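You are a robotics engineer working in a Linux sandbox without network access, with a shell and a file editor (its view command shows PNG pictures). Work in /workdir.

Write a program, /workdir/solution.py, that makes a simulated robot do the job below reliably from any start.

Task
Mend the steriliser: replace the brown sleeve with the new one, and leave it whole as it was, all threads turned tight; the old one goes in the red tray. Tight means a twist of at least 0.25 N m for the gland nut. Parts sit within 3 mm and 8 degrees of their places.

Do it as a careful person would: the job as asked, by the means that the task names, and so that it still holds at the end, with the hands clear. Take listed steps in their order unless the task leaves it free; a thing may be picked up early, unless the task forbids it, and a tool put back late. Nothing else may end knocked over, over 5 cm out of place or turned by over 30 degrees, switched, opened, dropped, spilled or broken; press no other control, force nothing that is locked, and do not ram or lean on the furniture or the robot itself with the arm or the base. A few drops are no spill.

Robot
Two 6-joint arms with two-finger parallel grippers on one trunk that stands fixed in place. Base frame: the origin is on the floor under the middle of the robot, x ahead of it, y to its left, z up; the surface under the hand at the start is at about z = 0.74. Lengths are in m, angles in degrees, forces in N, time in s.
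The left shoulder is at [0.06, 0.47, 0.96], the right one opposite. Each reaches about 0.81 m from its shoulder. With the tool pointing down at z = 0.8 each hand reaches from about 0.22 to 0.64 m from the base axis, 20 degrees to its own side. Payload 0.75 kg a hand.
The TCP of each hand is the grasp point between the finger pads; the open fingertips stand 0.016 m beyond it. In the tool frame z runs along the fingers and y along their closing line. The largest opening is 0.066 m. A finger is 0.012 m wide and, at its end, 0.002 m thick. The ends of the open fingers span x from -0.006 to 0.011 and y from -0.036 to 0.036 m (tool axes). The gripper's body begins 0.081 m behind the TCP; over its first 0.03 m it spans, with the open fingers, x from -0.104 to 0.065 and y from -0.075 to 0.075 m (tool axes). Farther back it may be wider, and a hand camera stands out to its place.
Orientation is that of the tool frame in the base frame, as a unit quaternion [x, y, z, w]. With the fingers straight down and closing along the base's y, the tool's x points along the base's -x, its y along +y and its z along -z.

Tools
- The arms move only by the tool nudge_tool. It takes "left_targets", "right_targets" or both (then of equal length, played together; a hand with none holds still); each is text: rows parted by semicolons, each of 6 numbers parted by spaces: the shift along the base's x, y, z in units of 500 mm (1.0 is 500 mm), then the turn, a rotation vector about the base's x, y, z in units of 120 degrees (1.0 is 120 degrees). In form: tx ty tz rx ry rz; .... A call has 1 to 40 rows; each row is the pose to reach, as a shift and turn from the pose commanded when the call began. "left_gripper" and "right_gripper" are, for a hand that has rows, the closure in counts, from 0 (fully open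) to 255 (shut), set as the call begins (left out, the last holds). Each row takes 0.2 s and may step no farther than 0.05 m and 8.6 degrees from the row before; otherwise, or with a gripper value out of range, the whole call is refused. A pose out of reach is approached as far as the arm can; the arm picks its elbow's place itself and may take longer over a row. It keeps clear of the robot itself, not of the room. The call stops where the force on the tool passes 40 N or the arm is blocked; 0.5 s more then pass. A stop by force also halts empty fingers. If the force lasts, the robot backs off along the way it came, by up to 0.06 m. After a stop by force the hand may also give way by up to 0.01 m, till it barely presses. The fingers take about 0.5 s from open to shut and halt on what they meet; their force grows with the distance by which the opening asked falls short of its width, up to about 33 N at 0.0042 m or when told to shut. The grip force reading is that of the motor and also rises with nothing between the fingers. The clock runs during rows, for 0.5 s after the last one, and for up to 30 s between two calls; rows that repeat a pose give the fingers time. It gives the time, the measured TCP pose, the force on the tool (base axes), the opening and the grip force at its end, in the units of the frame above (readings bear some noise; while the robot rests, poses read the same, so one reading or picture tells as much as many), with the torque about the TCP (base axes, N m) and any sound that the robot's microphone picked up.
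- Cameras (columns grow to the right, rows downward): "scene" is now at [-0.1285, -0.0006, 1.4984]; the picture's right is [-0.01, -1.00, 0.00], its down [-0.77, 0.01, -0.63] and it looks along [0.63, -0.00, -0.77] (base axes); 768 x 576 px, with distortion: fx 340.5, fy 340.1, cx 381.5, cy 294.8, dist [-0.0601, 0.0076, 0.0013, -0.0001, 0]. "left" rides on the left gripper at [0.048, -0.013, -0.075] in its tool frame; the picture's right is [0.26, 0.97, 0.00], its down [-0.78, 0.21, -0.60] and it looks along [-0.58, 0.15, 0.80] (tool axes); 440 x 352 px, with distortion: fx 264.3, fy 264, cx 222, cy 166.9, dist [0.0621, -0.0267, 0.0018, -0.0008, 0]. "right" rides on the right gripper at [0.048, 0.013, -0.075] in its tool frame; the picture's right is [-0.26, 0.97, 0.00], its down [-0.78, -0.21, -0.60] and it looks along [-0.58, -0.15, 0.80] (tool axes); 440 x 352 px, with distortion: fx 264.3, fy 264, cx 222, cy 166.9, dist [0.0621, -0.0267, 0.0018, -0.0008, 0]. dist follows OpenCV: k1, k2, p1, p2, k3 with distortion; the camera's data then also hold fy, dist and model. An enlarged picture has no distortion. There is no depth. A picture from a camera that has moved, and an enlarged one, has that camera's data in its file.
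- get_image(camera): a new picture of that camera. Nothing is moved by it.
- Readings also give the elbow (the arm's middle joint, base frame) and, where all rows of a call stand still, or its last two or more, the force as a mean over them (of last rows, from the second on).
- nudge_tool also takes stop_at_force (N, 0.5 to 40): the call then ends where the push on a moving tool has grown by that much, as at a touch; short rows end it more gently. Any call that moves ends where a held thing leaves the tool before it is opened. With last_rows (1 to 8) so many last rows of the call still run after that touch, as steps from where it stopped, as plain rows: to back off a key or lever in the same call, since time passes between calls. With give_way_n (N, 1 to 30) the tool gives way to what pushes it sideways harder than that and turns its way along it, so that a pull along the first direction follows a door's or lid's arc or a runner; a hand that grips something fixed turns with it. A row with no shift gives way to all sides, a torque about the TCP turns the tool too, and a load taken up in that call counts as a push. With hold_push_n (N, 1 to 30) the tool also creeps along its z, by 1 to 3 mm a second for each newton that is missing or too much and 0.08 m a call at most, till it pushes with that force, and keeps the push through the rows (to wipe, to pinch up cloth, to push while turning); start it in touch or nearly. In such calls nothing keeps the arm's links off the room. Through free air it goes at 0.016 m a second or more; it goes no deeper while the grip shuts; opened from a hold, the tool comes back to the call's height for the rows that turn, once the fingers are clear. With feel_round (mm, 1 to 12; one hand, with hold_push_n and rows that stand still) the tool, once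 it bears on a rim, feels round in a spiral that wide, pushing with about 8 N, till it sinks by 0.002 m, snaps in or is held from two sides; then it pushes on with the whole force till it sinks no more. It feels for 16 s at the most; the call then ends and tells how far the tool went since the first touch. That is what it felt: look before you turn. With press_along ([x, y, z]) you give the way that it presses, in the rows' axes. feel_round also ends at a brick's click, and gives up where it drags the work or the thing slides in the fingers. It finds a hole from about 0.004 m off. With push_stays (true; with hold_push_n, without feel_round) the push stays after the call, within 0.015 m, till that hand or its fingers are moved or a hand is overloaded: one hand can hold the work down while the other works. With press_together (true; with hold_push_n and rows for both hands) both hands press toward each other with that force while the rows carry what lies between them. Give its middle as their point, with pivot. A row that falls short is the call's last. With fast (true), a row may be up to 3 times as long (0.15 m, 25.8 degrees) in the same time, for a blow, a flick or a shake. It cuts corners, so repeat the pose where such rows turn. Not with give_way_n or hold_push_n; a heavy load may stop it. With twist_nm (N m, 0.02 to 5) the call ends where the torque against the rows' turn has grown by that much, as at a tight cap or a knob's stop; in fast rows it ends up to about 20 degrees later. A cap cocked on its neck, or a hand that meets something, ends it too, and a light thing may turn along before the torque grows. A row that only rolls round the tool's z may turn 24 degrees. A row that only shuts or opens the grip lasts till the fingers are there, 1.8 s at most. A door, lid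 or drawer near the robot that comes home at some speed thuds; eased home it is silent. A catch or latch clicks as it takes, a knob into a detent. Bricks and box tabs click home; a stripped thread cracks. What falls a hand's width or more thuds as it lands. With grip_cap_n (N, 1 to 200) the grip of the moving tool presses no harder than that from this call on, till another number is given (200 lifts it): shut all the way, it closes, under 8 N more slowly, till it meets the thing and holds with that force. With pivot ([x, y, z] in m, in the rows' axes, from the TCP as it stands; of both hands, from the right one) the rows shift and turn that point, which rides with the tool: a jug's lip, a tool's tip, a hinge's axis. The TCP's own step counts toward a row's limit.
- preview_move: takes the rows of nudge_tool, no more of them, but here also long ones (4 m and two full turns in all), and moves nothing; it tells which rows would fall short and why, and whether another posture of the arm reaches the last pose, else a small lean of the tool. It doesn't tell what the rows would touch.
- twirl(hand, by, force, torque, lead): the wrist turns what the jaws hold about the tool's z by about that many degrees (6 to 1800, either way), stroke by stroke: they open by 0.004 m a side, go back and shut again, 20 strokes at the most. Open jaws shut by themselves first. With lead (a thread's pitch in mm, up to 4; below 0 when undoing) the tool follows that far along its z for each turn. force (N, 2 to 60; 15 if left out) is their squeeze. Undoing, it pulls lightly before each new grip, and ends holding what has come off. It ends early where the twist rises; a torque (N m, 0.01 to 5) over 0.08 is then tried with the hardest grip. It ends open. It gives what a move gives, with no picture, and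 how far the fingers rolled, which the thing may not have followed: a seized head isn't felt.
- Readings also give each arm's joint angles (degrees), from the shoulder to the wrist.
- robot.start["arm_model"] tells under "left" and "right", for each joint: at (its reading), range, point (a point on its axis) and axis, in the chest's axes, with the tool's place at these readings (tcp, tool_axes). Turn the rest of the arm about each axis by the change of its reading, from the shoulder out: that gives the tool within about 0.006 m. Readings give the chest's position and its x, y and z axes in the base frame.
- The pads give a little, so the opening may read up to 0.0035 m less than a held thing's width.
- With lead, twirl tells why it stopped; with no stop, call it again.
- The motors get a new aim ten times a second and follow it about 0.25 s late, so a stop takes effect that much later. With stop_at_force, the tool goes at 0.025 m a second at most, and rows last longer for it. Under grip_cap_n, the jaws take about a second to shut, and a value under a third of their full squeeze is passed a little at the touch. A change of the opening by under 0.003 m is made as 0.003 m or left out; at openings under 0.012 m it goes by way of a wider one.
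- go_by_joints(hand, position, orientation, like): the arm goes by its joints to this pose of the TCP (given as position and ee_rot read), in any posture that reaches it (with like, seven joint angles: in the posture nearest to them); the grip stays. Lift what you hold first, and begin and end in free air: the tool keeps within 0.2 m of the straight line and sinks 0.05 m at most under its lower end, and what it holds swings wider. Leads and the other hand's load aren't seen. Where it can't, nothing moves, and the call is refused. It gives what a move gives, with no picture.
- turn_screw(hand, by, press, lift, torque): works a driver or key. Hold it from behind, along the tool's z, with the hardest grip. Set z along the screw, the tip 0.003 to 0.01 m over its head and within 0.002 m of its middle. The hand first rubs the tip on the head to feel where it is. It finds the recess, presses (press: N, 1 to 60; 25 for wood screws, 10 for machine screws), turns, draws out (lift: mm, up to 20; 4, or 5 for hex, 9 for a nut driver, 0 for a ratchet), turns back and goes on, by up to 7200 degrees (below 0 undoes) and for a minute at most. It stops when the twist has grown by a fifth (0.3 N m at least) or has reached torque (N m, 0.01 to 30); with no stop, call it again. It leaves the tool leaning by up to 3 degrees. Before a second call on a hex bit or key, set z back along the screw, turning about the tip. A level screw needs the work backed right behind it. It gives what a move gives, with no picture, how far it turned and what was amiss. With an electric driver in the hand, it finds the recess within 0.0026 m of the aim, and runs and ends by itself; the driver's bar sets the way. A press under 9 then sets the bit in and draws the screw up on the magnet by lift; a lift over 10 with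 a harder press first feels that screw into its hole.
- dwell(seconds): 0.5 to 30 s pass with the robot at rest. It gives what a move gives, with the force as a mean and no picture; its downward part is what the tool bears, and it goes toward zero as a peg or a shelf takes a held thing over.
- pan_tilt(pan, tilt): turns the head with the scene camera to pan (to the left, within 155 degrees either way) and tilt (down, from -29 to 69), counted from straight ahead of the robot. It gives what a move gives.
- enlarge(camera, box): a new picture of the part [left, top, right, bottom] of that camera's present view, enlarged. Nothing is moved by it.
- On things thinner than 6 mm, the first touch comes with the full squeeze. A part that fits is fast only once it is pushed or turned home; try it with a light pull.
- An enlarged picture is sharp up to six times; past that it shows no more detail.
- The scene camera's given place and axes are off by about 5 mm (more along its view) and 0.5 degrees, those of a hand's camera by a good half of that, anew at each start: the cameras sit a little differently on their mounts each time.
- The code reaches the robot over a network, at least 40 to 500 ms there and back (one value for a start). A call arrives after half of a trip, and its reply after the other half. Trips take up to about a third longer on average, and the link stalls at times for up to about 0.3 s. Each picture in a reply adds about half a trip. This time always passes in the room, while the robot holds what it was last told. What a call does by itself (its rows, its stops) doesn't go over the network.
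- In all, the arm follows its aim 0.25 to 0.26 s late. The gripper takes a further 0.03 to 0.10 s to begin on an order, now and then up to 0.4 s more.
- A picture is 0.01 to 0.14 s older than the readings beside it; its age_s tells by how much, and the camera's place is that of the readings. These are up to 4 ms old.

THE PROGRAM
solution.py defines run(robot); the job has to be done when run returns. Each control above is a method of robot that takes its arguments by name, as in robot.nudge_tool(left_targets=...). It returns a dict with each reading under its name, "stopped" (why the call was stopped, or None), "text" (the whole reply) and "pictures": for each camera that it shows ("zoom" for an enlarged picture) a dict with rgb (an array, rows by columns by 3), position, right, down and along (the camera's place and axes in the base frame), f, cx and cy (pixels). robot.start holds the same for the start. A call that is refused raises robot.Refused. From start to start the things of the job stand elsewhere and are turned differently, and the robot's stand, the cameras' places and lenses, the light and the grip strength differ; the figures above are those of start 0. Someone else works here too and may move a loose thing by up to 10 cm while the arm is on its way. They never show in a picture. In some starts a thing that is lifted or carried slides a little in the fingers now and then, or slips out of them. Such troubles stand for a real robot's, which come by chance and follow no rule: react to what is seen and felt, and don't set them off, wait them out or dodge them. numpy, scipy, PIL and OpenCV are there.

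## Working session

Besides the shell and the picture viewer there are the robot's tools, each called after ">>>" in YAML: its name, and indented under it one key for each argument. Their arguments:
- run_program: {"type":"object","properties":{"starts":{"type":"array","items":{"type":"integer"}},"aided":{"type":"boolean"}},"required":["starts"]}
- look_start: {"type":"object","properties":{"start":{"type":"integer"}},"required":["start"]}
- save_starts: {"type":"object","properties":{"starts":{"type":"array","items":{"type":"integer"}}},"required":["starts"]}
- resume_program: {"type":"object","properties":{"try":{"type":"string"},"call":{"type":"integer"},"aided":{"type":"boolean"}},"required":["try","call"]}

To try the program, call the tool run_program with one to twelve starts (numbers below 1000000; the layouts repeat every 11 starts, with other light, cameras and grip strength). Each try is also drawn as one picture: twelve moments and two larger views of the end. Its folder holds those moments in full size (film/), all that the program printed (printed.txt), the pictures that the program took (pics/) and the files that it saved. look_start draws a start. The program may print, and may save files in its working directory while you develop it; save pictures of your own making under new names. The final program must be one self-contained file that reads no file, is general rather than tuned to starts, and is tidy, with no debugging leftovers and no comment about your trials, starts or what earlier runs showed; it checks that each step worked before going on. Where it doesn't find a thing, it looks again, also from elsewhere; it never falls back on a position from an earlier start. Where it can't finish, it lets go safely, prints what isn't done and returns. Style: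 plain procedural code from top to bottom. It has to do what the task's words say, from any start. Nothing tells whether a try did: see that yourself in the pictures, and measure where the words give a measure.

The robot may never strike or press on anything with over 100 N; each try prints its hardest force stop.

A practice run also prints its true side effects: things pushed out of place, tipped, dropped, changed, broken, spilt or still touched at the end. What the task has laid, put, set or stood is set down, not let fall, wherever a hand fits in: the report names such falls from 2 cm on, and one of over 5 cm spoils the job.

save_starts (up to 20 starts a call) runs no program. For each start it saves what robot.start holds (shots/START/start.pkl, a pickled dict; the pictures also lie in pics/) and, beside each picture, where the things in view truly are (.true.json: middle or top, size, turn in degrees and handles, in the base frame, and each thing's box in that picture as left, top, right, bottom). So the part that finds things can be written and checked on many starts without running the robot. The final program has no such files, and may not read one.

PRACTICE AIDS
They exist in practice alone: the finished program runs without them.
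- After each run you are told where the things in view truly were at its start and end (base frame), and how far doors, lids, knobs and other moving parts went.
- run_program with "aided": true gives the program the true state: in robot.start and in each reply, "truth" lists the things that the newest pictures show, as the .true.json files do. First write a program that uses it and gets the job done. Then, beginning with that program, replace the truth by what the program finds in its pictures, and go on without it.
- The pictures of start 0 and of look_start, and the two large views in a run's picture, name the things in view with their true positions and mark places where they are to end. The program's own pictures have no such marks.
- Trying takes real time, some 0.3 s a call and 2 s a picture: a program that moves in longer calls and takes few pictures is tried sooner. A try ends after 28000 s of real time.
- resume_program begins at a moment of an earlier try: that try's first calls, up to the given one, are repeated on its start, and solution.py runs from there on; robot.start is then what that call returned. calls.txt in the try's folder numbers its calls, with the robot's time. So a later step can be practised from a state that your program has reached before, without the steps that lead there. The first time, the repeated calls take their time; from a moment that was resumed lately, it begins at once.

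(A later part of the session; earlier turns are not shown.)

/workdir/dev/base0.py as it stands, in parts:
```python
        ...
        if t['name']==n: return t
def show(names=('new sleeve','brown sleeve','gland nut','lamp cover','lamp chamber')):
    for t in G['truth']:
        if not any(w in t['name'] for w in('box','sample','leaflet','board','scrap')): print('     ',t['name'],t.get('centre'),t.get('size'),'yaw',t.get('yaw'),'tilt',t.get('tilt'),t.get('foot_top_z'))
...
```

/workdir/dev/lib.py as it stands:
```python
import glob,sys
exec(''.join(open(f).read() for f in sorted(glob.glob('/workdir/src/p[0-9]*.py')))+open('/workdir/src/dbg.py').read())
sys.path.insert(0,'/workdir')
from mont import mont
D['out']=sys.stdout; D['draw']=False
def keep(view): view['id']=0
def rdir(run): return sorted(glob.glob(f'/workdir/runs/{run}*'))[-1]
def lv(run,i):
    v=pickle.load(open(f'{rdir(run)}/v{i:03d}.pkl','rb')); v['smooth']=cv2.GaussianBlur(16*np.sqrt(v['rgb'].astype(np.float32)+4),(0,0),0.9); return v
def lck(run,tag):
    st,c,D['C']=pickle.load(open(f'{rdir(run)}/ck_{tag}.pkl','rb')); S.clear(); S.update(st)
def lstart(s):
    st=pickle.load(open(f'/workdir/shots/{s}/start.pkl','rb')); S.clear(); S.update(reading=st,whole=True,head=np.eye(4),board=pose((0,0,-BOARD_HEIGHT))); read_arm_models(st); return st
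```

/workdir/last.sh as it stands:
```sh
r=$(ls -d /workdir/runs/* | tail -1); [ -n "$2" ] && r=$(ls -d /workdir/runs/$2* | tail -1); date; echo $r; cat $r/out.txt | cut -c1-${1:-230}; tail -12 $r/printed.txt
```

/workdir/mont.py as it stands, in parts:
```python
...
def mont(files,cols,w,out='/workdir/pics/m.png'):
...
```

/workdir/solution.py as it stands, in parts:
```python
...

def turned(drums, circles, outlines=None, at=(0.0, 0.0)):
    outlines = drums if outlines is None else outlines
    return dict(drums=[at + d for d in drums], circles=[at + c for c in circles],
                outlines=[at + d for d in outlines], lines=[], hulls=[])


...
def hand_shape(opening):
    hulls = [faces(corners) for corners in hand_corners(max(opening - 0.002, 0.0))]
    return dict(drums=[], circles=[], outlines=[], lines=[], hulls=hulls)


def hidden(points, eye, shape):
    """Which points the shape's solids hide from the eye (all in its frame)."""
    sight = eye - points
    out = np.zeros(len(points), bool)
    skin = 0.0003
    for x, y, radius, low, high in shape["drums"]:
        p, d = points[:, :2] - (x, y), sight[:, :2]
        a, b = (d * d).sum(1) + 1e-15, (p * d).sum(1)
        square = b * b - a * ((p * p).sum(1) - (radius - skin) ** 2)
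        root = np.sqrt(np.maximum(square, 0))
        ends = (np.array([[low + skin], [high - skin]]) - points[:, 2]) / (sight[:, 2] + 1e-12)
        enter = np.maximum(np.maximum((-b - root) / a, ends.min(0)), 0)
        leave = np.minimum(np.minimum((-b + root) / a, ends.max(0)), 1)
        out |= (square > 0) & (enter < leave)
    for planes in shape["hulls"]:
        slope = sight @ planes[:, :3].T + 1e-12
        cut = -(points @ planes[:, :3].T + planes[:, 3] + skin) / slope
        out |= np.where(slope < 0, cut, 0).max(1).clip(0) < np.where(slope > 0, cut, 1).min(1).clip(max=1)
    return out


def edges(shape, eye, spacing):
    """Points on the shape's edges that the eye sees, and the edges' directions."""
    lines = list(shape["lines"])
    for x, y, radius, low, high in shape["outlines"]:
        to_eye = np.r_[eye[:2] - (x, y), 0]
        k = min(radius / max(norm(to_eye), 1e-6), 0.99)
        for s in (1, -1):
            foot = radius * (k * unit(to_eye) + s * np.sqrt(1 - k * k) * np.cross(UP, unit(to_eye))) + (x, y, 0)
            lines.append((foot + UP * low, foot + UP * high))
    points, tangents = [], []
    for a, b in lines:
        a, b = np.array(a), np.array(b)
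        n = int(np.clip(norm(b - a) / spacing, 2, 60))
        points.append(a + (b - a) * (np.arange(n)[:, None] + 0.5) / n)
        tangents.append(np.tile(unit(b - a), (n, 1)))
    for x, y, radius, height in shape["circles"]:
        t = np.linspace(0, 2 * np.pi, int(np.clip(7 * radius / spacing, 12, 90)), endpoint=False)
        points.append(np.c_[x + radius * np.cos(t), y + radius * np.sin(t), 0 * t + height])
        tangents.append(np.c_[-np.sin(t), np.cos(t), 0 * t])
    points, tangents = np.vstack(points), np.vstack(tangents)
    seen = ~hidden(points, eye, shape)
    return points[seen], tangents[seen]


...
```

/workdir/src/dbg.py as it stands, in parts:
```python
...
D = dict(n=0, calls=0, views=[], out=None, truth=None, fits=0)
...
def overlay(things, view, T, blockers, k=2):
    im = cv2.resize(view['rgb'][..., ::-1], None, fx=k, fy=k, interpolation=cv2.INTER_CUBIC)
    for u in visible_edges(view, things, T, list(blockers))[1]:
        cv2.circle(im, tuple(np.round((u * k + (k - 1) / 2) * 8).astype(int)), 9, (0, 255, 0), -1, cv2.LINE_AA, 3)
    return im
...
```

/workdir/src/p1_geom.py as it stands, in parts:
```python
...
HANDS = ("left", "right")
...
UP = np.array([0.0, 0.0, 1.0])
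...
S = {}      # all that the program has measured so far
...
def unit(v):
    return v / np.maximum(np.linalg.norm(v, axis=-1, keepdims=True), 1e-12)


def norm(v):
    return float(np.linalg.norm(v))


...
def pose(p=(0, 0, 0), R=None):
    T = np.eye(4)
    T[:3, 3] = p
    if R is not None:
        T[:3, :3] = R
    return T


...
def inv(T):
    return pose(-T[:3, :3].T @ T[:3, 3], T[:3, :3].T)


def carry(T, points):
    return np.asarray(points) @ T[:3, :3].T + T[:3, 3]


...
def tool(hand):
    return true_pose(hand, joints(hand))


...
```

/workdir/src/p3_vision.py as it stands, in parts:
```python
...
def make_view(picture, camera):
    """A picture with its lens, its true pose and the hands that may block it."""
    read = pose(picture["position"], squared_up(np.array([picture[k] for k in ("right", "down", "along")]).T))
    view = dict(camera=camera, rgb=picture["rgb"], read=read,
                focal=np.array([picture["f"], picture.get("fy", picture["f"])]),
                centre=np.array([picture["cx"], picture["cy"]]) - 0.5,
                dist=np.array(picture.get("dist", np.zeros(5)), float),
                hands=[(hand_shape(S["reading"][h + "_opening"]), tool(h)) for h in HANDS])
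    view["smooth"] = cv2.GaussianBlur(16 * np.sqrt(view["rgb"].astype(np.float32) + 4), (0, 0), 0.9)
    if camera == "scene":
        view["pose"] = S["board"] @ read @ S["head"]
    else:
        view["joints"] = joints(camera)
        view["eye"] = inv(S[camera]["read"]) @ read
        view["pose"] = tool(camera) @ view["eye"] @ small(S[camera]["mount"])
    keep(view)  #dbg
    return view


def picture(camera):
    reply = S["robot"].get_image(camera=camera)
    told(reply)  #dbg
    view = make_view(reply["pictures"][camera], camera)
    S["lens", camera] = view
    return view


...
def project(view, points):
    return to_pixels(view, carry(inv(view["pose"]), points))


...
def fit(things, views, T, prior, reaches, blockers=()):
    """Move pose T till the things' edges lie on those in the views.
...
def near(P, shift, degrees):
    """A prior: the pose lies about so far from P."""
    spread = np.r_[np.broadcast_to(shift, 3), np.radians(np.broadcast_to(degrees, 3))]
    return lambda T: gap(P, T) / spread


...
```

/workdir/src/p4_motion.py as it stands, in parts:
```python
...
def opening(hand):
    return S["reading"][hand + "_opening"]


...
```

```bash
cd /workdir && sh last.sh 200 017 | sed -n '40,66p'; grep -n -i "twirl" -A3 runs/009_start2/out.txt runs/010_start2/out.txt runs/011_start2/out.txt | cut -c1-330 | head -30
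```

```text
  #151 t321 nudge_ l  p [ -0.8  -1.6 162.4] F [-6.5, 4.4, -20.8] Tz -0.04 o 0.0445 26.9
  #152 t323 nudge_ l  p [ -1.2  -1.5 160.1] F [-3.1, 3.2, 5.4] Tz 0.05 o 0.0445 27.0
  #153 t325 nudge_ l {'left_gripper': 23, 'grip_cap_n': 200} p [ -1.3  -1.2 160.1] F [1.0, 0.1, -0.6] Tz -0.03 o 0.0604 0.1
  #154 t327 nudge_ l  p [  0.2  -3.5 159.2] F [3.8, -2.7, 0.1] Tz 0.0 o 0.0604 0.0
  #155 t329 nudge_ l  p [ -0.6  -3.3 158.8] F [-1.3, 0.8, -1.4] Tz 0.0 o 0.0604 0.1
  #156 t331 nudge_ l  p [ -0.8  -2.7 158.9] F [0.2, -0.7, 0.1] Tz 0.02 o 0.0604 0.0
  #157 t333 nudge_ l {'left_gripper': 255, 'grip_cap_n': 200} p [  0.1  -1.6 159.2] F [-0.5, 1.6, 0.4] Tz 0.08 o 0.0443 26.7
  #158 t336 nudge_ l  p [ -1.6  -0.3 159.6] F [-5.3, 3.1, 2.4] Tz -0.02 o 0.0443 27.0
  #159 t338 nudge_ l  p [ -1.8  -4.  159.8] F [-1.4, -1.1, -0.3] Tz -0.01 o 0.0443 27.3
  #160 t339 nudge_ l  p [ -0.2  -3.8 160.2] F [2.3, -2.0, -0.3] Tz -0.01 o 0.0443 27.3
      TRUE gland nut [  0.   0. 157.] [0.046, 0.046, 0.026] yaw 106.0 tilt 1 [0.893, 0.92]
      TRUE lamp chamber [ 0. -1. 72.] [0.13, 0.1, 0.145] yaw -89.0 tilt 0 [0.75, 0.895]
  #162 t342 nudge_ l  p [  0.8  -3.4 166.5] F [-0.2, 1.2, -3.3] Tz -0.03 o 0.0443 27.1
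CHECKPOINT off 162
  #163 t345 nudge_ l  p [  1.1  -3.6 204.6] F [-1.8, 1.5, -3.2] Tz 0.0 o 0.0443 27.1
      TRUE gland nut [  1.   0. 202.] [0.046, 0.046, 0.026] yaw 106.0 tilt 1 [0.938, 0.965]
      TRUE brown sleeve [ 0.  0. 92.] [0.031, 0.031, 0.146] yaw -89.0 tilt 0 [0.769, 0.915]
      TRUE lamp chamber [ 0. -1. 72.] [0.13, 0.1, 0.145] yaw -89.0 tilt 0 [0.75, 0.895]
  #166 t353 nudge_ l  p [-115.9  -20.6  218.8] F [3.2, -4.9, 0.9] Tz 0.04 o 0.0443 27.3
  #167 t355 nudge_ l  p [-129.9  -20.5  219.5] F [2.7, -3.4, 1.0] Tz 0.0 o 0.0443 27.4
  #168 t358 nudge_ l  p [-131.6  -19.1   33.2] F [-0.4, 0.0, -0.1] Tz -0.02 o 0.0443 27.0
  #169 t361 nudge_ l  p [-128.4  -20.8   17.4] F [0.2, -1.5, 12.1] Tz -0.07 o 0.0443 26.6
  #170 t363 nudge_ l {'left_gripper': 0, 'grip_cap_n': 200} p [-128.3  -20.8   17.5] F [0.3, 1.6, -0.5] Tz 0.03 o 0.0659 0.0
  #171 t366 nudge_ l  p [-129.8  -21.8   77.6] F [-2.0, 1.7, -2.3] Tz 0.02 o 0.0659 0.0
      TRUE gland nut [-126.  -22.   13.] [0.046, 0.046, 0.026] yaw -64.0 tilt 0 [0.75, 0.776]
  #173 t369 nudge_ l  p [-128.3  -17.6  238.2] F [-2.0, 2.1, -1.8] Tz -0.01 o 0.0659 0.0
  #174 t372 nudge_ l  p [-69.8  59.6 219.4] F [-0.1, 0.0, -1.0] Tz 0.03 o 0.0659 0.1
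runs/009_start2/out.txt:47:  #121 t308 twirl l {'by': -400, 'force': 30, 'lead': -2} p [  0.3  -0.1 156. ] F [-0.7, 0.2, -0.3] Tz -0.01 o 0.0655 0.0 fingers rolled: -400.0 strokes: 4
runs/009_start2/out.txt-48-      TRUE gland nut [  0.   1. 152.] [0.046, 0.046, 0.026] yaw -53.0 tilt 0 [0.889, 0.915]
runs/009_start2/out.txt-49-      TRUE brown sleeve [ 0.  1. 92.] [0.031, 0.031, 0.146] yaw -90.0 tilt 0 [0.769, 0.915]
runs/009_start2/out.txt-50-      TRUE lamp chamber [ 0.  1. 72.] [0.13, 0.1, 0.145] yaw -90.0 tilt 0 [0.75, 0.895]
--
runs/009_start2/out.txt:52:  #123 t365 twirl l {'by': -400, 'force': 30, 'lead': -2} p [  0.5   2.  156.9] F [-1.2, 0.9, -0.7] Tz 0.0 o 0.0659 0.0 fingers rolled: -400.0 strokes: 4
runs/009_start2/out.txt-53-      TRUE gland nut [  0.   2. 154.] [0.046, 0.046, 0.026] yaw -15.0 tilt 0 [0.891, 0.917]
runs/009_start2/out.txt-54-      TRUE brown sleeve [ 0.  2. 92.] [0.031, 0.031, 0.146] yaw -90.0 tilt 0 [0.769, 0.915]
runs/009_start2/out.txt-55-      TRUE lamp chamber [ 0.  2. 72.] [0.13, 0.1, 0.145] yaw -90.0 tilt 0 [0.75, 0.895]
--
runs/011_start2/out.txt:23:  #122 t336 twirl l {'by': -1400, 'force': 30, 'lead': -2} p [ -1.6   2.2 166.2] F [-2.6, 2.5, -1.3] Tz -0.03 o 0.0655 0.1 fingers rolled: -690.0 strokes: 5
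runs/011_start2/out.txt-24-      TRUE gland nut [ -1.   2. 154.] [0.046, 0.046, 0.026] yaw -123.0 tilt 0 [0.891, 0.917]
runs/011_start2/out.txt-25-      TRUE brown sleeve [-1.  2. 92.] [0.031, 0.031, 0.146] yaw -90.0 tilt 0 [0.769, 0.915]
runs/011_start2/out.txt-26-      TRUE lamp chamber [-1.  2. 72.] [0.13, 0.1, 0.145] yaw -90.0 tilt 0 [0.75, 0.895]
```

```bash
cd /workdir && cat > dev/t10.py <<'EOF'
exec(open('/workdir/dev/lib.py').read())
for s in (0,1,2,5,11,13,1000,5001,77777,123456,999999):
    st=lstart(s); 
    print(s, st['chest position'], S['left']['points'][1].round(4), S['right']['points'][1].round(4), st['head pan, tilt'], st['pictures']['scene']['position'])
print(np.degrees(S['left']['limits']).T, S['left']['points'], S['left']['axes'], S['left']['tool'])
print([k for k in st])
EOF
python3 dev/t10.py; cat vm.py mont.py
```

```text
0 [-0.0001, 0.0001, 0.9599] [0.06 0.47 0.96] [ 0.06 -0.47  0.96] [-0.4, 50.8] [-0.13 -0.    1.5 ]
1 [-0.0002, -0.0, 0.9601] [0.06 0.47 0.96] [ 0.06 -0.47  0.96] [2.1, 53.0] [-0.13  0.    1.5 ]
2 [-0.0, -0.0001, 0.9598] [0.06 0.47 0.96] [ 0.06 -0.47  0.96] [9.1, 54.2] [-0.13  0.01  1.49]
5 [-0.0001, -0.0001, 0.96] [0.06 0.47 0.96] [ 0.06 -0.47  0.96] [4.7, 55.5] [-0.13  0.01  1.49]
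11 [0.0001, 0.0001, 0.96] [0.06 0.47 0.96] [ 0.06 -0.47  0.96] [-5.5, 49.2] [-0.13 -0.01  1.5 ]
13 [0.0001, 0.0002, 0.9601] [0.06 0.47 0.96] [ 0.06 -0.47  0.96] [7.1, 54.7] [-0.13  0.01  1.49]
1000 [-0.0001, 0.0001, 0.9601] [0.06 0.47 0.96] [ 0.06 -0.47  0.96] [-1.6, 54.8] [-0.13 -0.    1.49]
5001 [-0.0, -0.0001, 0.9599] [0.06 0.47 0.96] [ 0.06 -0.47  0.96] [0.4, 49.0] [-0.13  0.    1.5 ]
77777 [0.0001, 0.0001, 0.96] [0.06 0.47 0.96] [ 0.06 -0.47  0.96] [-1.0, 58.1] [-0.14 -0.    1.49]
123456 [-0.0002, -0.0001, 0.9601] [0.06 0.47 0.96] [ 0.06 -0.47  0.96] [1.0, 50.4] [-0.13  0.    1.5 ]
999999 [0.0001, 0.0, 0.9601] [0.06 0.47 0.96] [ 0.06 -0.47  0.96] [7.3, 52.4] [-0.13  0.01  1.5 ]
[[-175. -104.    2. -175. -105. -175.]
 [ 175.   70.  178.  175.  126.  175.]] [[0.06 0.47 0.91]
 [0.06 0.47 0.96]
 [0.14 0.36 1.23]
 [0.27 0.21 1.25]
 [0.33 0.13 1.26]
 [0.33 0.13 1.16]] [[ 0.    0.   -1.  ]
 [ 0.78  0.62  0.  ]
 [ 0.78  0.62  0.  ]
 [-0.62  0.78 -0.08]
 [ 0.78  0.62 -0.  ]
 [ 0.01 -0.01  1.  ]] [[-1.    0.   -0.01  0.33]
 [ 0.    1.    0.01  0.13]
 [ 0.01  0.01 -1.    1.06]
 [ 0.    0.    0.    1.  ]]
['stopped', 'text', 'time', 'left_position', 'left_ee_rot', 'left_ft_force', 'left_torque', 'left_opening', 'left_grip_force', 'left_joint angles', 'left_elbow', 'right_position', 'right_ee_rot', 'right_ft_force', 'right_torque', 'right_opening', 'right_grip_force', 'right_joint angles', 'right_elbow', 'chest position', 'chest axes', 'head pan, tilt', 'pictures', 'arm_model']
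import sys,pickle,glob,cv2,numpy as np
from mont import mont
run=sorted(glob.glob(f'/workdir/runs/{sys.argv[1]}*'))[-1]; ims=[]
for i in sys.argv[4:]:
    v=pickle.load(open(f'{run}/v{int(i):03d}.pkl','rb')); im=(255*(v['rgb'][...,::-1]/255.)**.8).astype(np.uint8)
    if v['camera']!='scene': im=im[::-1,::-1].copy()
    cv2.putText(im,i,(5,25),0,.8,(0,255,255),2); ims.append(im)
mont(ims,int(sys.argv[2]),int(sys.argv[3]))
import sys,cv2,numpy as np
def mont(files,cols,w,out='/workdir/pics/m.png'):
    ims=[]
    for f in files:
        im=cv2.imread(f) if isinstance(f,str) else f
        h=int(w*0.78); s=min(w/im.shape[1],h/im.shape[0]); im=cv2.resize(im,None,fx=s,fy=s,interpolation=cv2.INTER_AREA if s<1 else cv2.INTER_CUBIC)
        c=np.zeros((h,w,3),np.uint8); c[:min(h,im.shape[0]),:min(w,im.shape[1])]=im[:h,:w]
        if isinstance(f,str): cv2.putText(c,f.split('/')[-1][:-4],(3,14),0,0.5,(0,255,255),1)
        ims.append(c)
    while len(ims)%cols: ims.append(ims[0]*0)
    cv2.imwrite(out,np.vstack([np.hstack(ims[i:i+cols]) for i in range(0,len(ims),cols)]))
if __name__=='__main__': mont(sys.argv[3:],int(sys.argv[1]),int(sys.argv[2]))
```

```bash
cd /workdir && cp -r src src_old2 && cat > src/p2_shapes.py <<'EOF'


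# -------------------------------------------------------------------- shapes
# A shape lists solid drums (x, y, radius, low, high), circles (x, y, radius,
# height), drums whose outline shows, rings (x, y, radius, height, thickness),
# straight edges and convex solids. A part's origin is the middle of its foot.

def shape_of(**lists):
    return dict(dict(drums=[], circles=[], outlines=[], rings=[], lines=[], hulls=[]), **lists)


def turned(drums, circles=(), outlines=None, rings=(), at=(0.0, 0.0)):
    lists = dict(drums=drums, circles=circles, outlines=drums if outlines is None else outlines, rings=rings)
    return shape_of(**{key: [at + item for item in items] for key, items in lists.items()})


def faces(corners):
    return np.unique(ConvexHull(np.array(corners)).equations.round(7), axis=0)


def box(xs, ys, zs):
    return [[x, y, z] for x in xs for y in ys for z in zs]


def block(x, half_x, half_y, low, high, corner):
    lines = []
    for s in (1, -1):
        lines.append(([x + s * half_x, corner - half_y, high], [x + s * half_x, half_y - corner, high]))
        lines.append(([x - half_x + corner, s * half_y, high], [x + half_x - corner, s * half_y, high]))
    return shape_of(lines=lines, hulls=[faces(box((x - half_x, x + half_x), (-half_y, half_y), (low, high)))])


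def joined(*shapes):
    return {key: sum((s[key] for s in shapes), []) for key in shapes[0]}


LAMP_CUP = (-0.075, 0.175)
TRAY_OFFSET = (-0.030, -0.195)
TABLE = -0.01
TRAY_FLOOR = 0.004

SLEEVE = turned([(0.0085, 0, 0.003), (0.0115, 0.003, 0.146)], [(0.0085, 0), (0.0115, 0.146)],
                [(0.0115, 0.004, 0.124), (0.0115, 0.132, 0.145)], [(0.0135, 0.128, 0.002)])
SHAPES = {
    "board": joined(
        block(-0.045, 0.1495, 0.2495, TABLE, 0.0, 0.015),
        turned([(0.018, 0, 0.059)], [(0.018, 0), (0.0117, 0.059)], at=LAMP_CUP),
        turned([(0.018, 0, 0.059)], [(0.018, 0), (0.0118, 0.059)], at=(0.015, 0.150)),
        turned([(0.018, 0, 0.016)], outlines=[], at=(0.0, -0.11)),
        turned([(0.018, 0, 0.016)], outlines=[], at=(-0.08, -0.11))),
    "chamber": joined(
        block(0, 0.0492, 0.0643, 0.0, 0.0112, 0.004),
        turned([(0.025, 0.012, 0.122), (0.017, 0.122, 0.145)], [(0.025, 0.012), (0.0165, 0.145), (0.0125, 0.143)],
               [(0.025, 0.016, 0.119), (0.017, 0.129, 0.143)]),
        turned([(0.008, 0.1, 0.11)], outlines=[], at=(0.0, 0.043))),
    "tray": dict(block(0, 0.0992, 0.0443, 0.0, 0.029, 0.01), hulls=[]),
    "old sleeve": SLEEVE,
    "new sleeve": SLEEVE,
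    "nut": turned([(0.0222, 0, 0.017), (0.0165, 0.017, 0.026)], [(0.0222, 0), (0.0222, 0.017), (0.0125, 0.026)]),
    "lamp": turned([(0.0075, 0, 0.132), (0.014, 0.132, 0.148)], [(0.006, 0), (0.014, 0.1325), (0.0135, 0.148)]),
    "cover": turned([(0.0208, 0, 0.031)], [(0.0208, 0), (0.0185, 0.033)]),
}
# Height of each part's foot when it is fitted to the chamber.
SEATS = {"old sleeve": 0.019, "new sleeve": 0.019, "nut": 0.137, "lamp": 0.033, "cover": 0.154}
# Greatest radius and length of each part.
SIZES = {"old sleeve": (0.0155, 0.146), "new sleeve": (0.0155, 0.146), "nut": (0.0225, 0.026),
         "lamp": (0.014, 0.148), "cover": (0.021, 0.033)}


def finger_corners(opening):
    return [[[x, s * (opening / 2 + y), z] for z, xs, ys in (
        (0.016, (-0.006, 0.007), (0, 0.003)), (-0.040, (-0.033, 0.029), (0.012, 0.034)),
        (-0.081, (-0.022, 0.022), (0, 0.034))) for x in xs for y in ys] for s in (1, -1)]


# Corner points (tool frame) of the gripper's body, its bracket, its camera and the wrist.
BODY = [box((-0.04, 0.04), (-0.075, 0.075), (-0.081, -0.15)), box((-0.104, 0), (-0.04, 0.04), (-0.081, -0.14)),
        box((0, 0.068), (-0.04, 0.04), (-0.062, -0.12)), box((-0.045, 0.045), (-0.045, 0.045), (-0.15, -0.25))]
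BODY_HULLS = [faces(corners) for corners in BODY]


def finger_hulls(opening):
    return [faces(corners) for corners in finger_corners(max(opening, 0.0))]


def hidden(points, eye, shape):
    """Which points the shape's solids hide from the eye (all in its frame)."""
    sight = eye - points
    out = np.zeros(len(points), bool)
    skin = 0.0003
    for x, y, radius, low, high in shape["drums"]:
        p, d = points[:, :2] - (x, y), sight[:, :2]
        a, b = (d * d).sum(1) + 1e-15, (p * d).sum(1)
        square = b * b - a * ((p * p).sum(1) - (radius - skin) ** 2)
        root = np.sqrt(np.maximum(square, 0))
        ends = (np.array([[low + skin], [high - skin]]) - points[:, 2]) / (sight[:, 2] + 1e-12)
        enter = np.maximum(np.maximum((-b - root) / a, ends.min(0)), 0)
        leave = np.minimum(np.minimum((-b + root) / a, ends.max(0)), 1)
        out |= (square > 0) & (enter < leave)
    for planes in shape["hulls"]:
        slope = sight @ planes[:, :3].T + 1e-12
        cut = -(points @ planes[:, :3].T + planes[:, 3] + skin) / slope
        out |= np.where(slope < 0, cut, 0).max(1).clip(0) < np.where(slope > 0, cut, 1).min(1).clip(max=1)
    return out


def line_points(a, b, spacing):
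    a, b = np.array(a), np.array(b)
    n = int(np.clip(norm(b - a) / spacing, 2, 60))
    return a + (b - a) * (np.arange(n)[:, None] + 0.5) / n, np.tile(unit(b - a), (n, 1))


def circle_points(x, y, radius, height, spacing):
    t = np.linspace(0, 2 * np.pi, int(np.clip(7 * radius / spacing, 12, 90)), endpoint=False)
    return np.c_[x + radius * np.cos(t), y + radius * np.sin(t), 0 * t + height], np.c_[-np.sin(t), np.cos(t), 0 * t]


def edges(shape, eye, spacing):
    """Points on the shape's edges that the eye sees, and the edges' directions."""
    found = [line_points(a, b, spacing) for a, b in shape["lines"]]
    found += [circle_points(*circle, spacing) for circle in shape["circles"]]
    for x, y, radius, low, high in shape["outlines"]:
        to_eye = np.r_[eye[:2] - (x, y), 0]
        k = min(radius / max(norm(to_eye), 1e-6), 0.99)
        for s in (1, -1):
            foot = radius * (k * unit(to_eye) + s * np.sqrt(1 - k * k) * np.cross(UP, unit(to_eye))) + (x, y, 0)
            found.append(line_points(foot + UP * low, foot + UP * high, spacing))
    for x, y, radius, height, thickness in shape["rings"]:
        points, tangents = circle_points(x, y, radius, height, spacing)
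        across = thickness * unit(np.cross(tangents, eye - points))
        found += [(points + across, tangents), (points - across, tangents)]
    points, tangents = (np.vstack(column) for column in zip(*found))
    seen = ~hidden(points, eye, shape)
    return points[seen], tangents[seen]


def skin_points(shape):
    """Points all over what stands out of a shape."""
    found = [line_points(a, b, 0.008) for a, b in shape["lines"] if a[2] > 0]
    for x, y, radius, low, high in shape["drums"]:
        heights = np.linspace(low, high, int((high - low) / 0.012) + 2)
        found += [circle_points(x, y, radius, z, 0.008) for z in heights] + [circle_points(x, y, 0.005, high, 1)]
    return np.vstack([points for points, _ in found])


SKINS = {name: skin_points(shape) for name, shape in SHAPES.items()}


# ------------------------------------------------------------ where things are
# Each known thing rides on a parent: a hand, another thing, or the room (None).

def frame(name):
    if name is None:
        return np.eye(4)
    if name in HANDS:
        return tool(name)
    parent, P = S["things"][name]
    return frame(parent) @ P


def note(name, parent, T):
    S["things"][name] = (parent, inv(frame(parent)) @ T)


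def parent_of(name):
    return S["things"][name][0] if name in S["things"] else "unknown"


def riders(name):
    return [other for other, (parent, _) in S["things"].items() if parent == name]


def family(name):
    return [name] + [member for rider in riders(name) for member in family(rider)]


def load(hand):
    """The name of what the hand holds, or None."""
    return next(iter(riders(hand)), None)


def at_rest(but=()):
    return [name for name in S["things"] if name not in but and parent_of(name) not in HANDS]


def placed(names, origin=None):
    return [(SHAPES[name], inv(frame(origin)) @ frame(name)) for name in names]


def obstacles(but=()):
    return np.vstack([carry(frame(name), SKINS[name]) for name in at_rest(but)])


def ground(points):
    """Height of the surface under these points."""
    points = np.asarray(points, float)
    height = np.full(points.shape[:-1], TABLE)
    for name, middle, half, top in (("board", (-0.045, 0), (0.15, 0.25), 0.0),
                                    ("tray", (0, 0), (0.1, 0.045), TRAY_FLOOR),
                                    ("chamber", (0, 0), (0.05, 0.065), 0.012)):
        P = frame(name)
        height = np.where((np.abs(carry(inv(P), points)[..., :2] - middle) < half).all(-1), top + P[2, 3], height)
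    return height
EOF
python3 - <<'EOF'
import re
s=open('/workdir/src/p3_vision.py').read()
s=s.replace('''                dist=np.array(picture.get("dist", np.zeros(5)), float),
                hands=[(hand_shape(S["reading"][h + "_opening"]), tool(h)) for h in HANDS])''','''                dist=np.array(picture.get("dist", np.zeros(5)), float),
                hands=[(shape_of(hulls=finger_hulls(opening(h) - 0.002) + BODY_HULLS * (h != camera)), tool(h))
                       for h in HANDS])''')
open('/workdir/src/p3_vision.py','w').write(s)
EOF
cat > dev/t11.py <<'EOF'
exec(open('/workdir/dev/lib.py').read())
def fix(v):
    v['hands']=[(dict(s,rings=[]),P) for s,P in v['hands']]; return v
lck('025','lampin')
names={'lamp chamber':'chamber','gland nut':'nut','lamp tube':'lamp','lamp cover':'cover','brown sleeve':'old sleeve'}
ims=[]
for run,i,which in (('019',195,['chamber','old sleeve']),('019',211,['chamber','old sleeve']),('025',297,['chamber','nut','old sleeve']),('025',312,['chamber','nut','lamp','old sleeve']),('025',326,['chamber','nut','lamp']),('025',357,['chamber','nut','cover'])):
    v=fix(lv(run,i)); things=[]
    for t in v['truth']:
        n=names.get(t['name'])
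        if n in which:
            p=np.array(t['centre'])-D['C']; p[2]=t['foot_top_z'][0]-.75
            things.append((SHAPES[n],pose(p)))
    T,sh=fit(things,[v],np.eye(4),near(np.eye(4),.003,.5),(.004,.002,.001))
    print(i,sh,T[:3,3]*1000)
    ims.append(overlay(things,v,T,[],2)[::-1,::-1])
mont(ims,3,640)
EOF
python3 dev/t11.py
```

```text
195 0.48747876286506653 [ -1.74 -13.38   2.58]
211 0.5079669952392578 [-1.94 -6.32  0.29]
297 0.7798010110855103 [-1.22 -3.01 -0.11]
312 0.5952394604682922 [ 1.96 -5.25  0.86]
326 0.6553489565849304 [-0.56  5.06 -0.62]
357 0.7893897891044617 [ 0.4  -3.99  0.31]
```

View /workdir/pics/m.png

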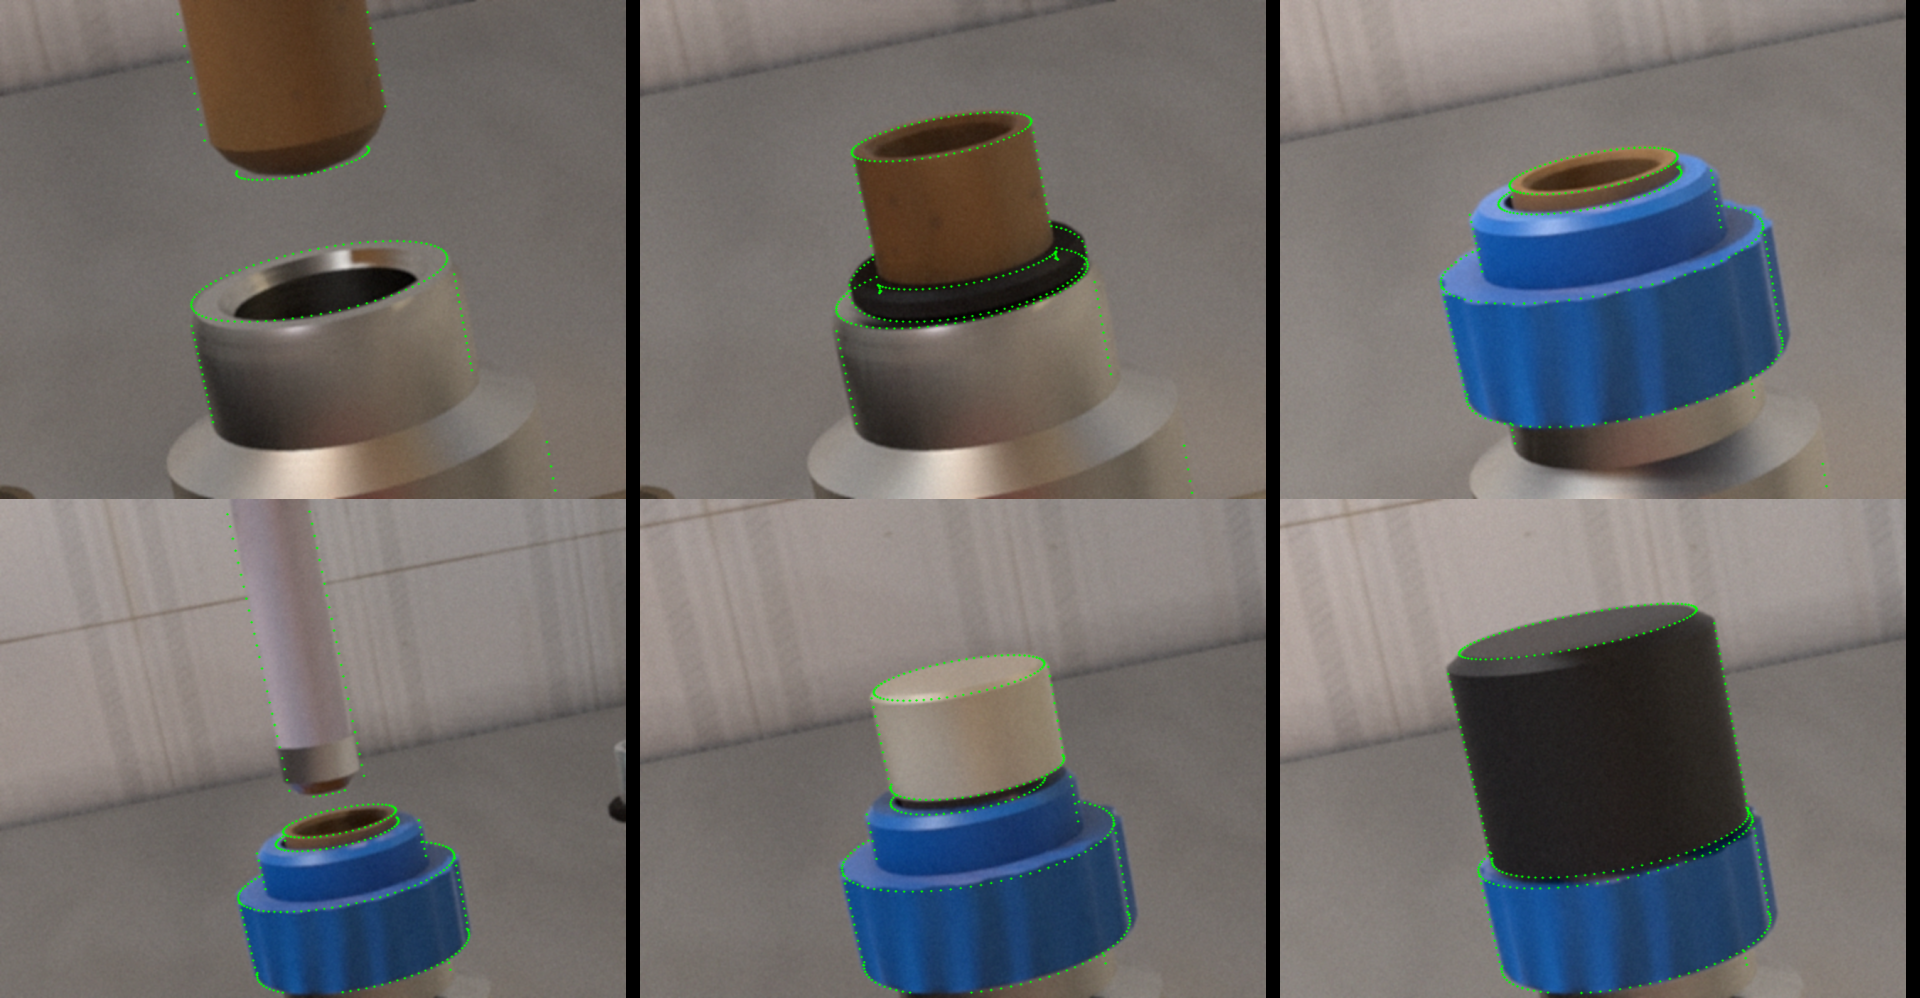

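```bash
cd /workdir && cat > dev/t12.py <<'EOF'
exec(open('/workdir/dev/lib.py').read())
lck('025','lampin')
names={'chamber':'lamp chamber','nut':'gland nut','lamp':'lamp tube','cover':'lamp cover','old sleeve':'brown sleeve'}
def tp(v,n):
    t=[t for t in v['truth'] if t['name']==names[n]][0]; p=np.array(t['centre'])-D['C']; p[2]=t['foot_top_z'][0]-.75; return pose(p)
def profile(run,i,n,zr,rr,k=40):
    # rectify onto the vertical plane through the axis
    v=lv(run,i); P=tp(v,n); c=P[:3,3]; e=v['pose'][:3,3]; s=unit(np.cross(UP,(e-c)*(1,1,0)))
    r=np.arange(-rr,rr,1e-3/k*2.5); z=np.arange(zr[1],zr[0],-1e-3/k*2.5)
    pts=c+r[None,:,None]*s+z[:,None,None]*UP
    px=project(v,pts).astype(np.float32); im=cv2.remap(v['rgb'][...,::-1].copy(),px,None,cv2.INTER_CUBIC)
    im=(255*(im/255.)**.7).astype(np.uint8)
    for mm in range(-int(rr*1000),int(rr*1000)+1):
        x=int(round((mm*1e-3+rr)/(1e-3/k*2.5)))
        if mm%5==0: cv2.line(im,(x,0),(x,im.shape[0]),(0,255,255) if mm else (0,0,255),1)
    for mm in range(int(zr[0]*1000),int(zr[1]*1000)+1):
        y=int(round((zr[1]-mm*1e-3)/(1e-3/k*2.5)))
        if mm%5==0: cv2.line(im,(0,y),(im.shape[1],y),(0,255,255),1); cv2.putText(im,str(mm),(2,y-2),0,.5,(0,0,255),1)
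    return im
ims=[profile('019',195,'chamber',(.112,.152),.03),profile('019',195,'old sleeve',(-.008,.03),.03),profile('025',310,'lamp',(-.008,.03),.03),profile('019',211,'old sleeve',(.115,.155),.03)]
mont(ims,2,960)
EOF
python3 dev/t12.py
```

```text
(no output)
```

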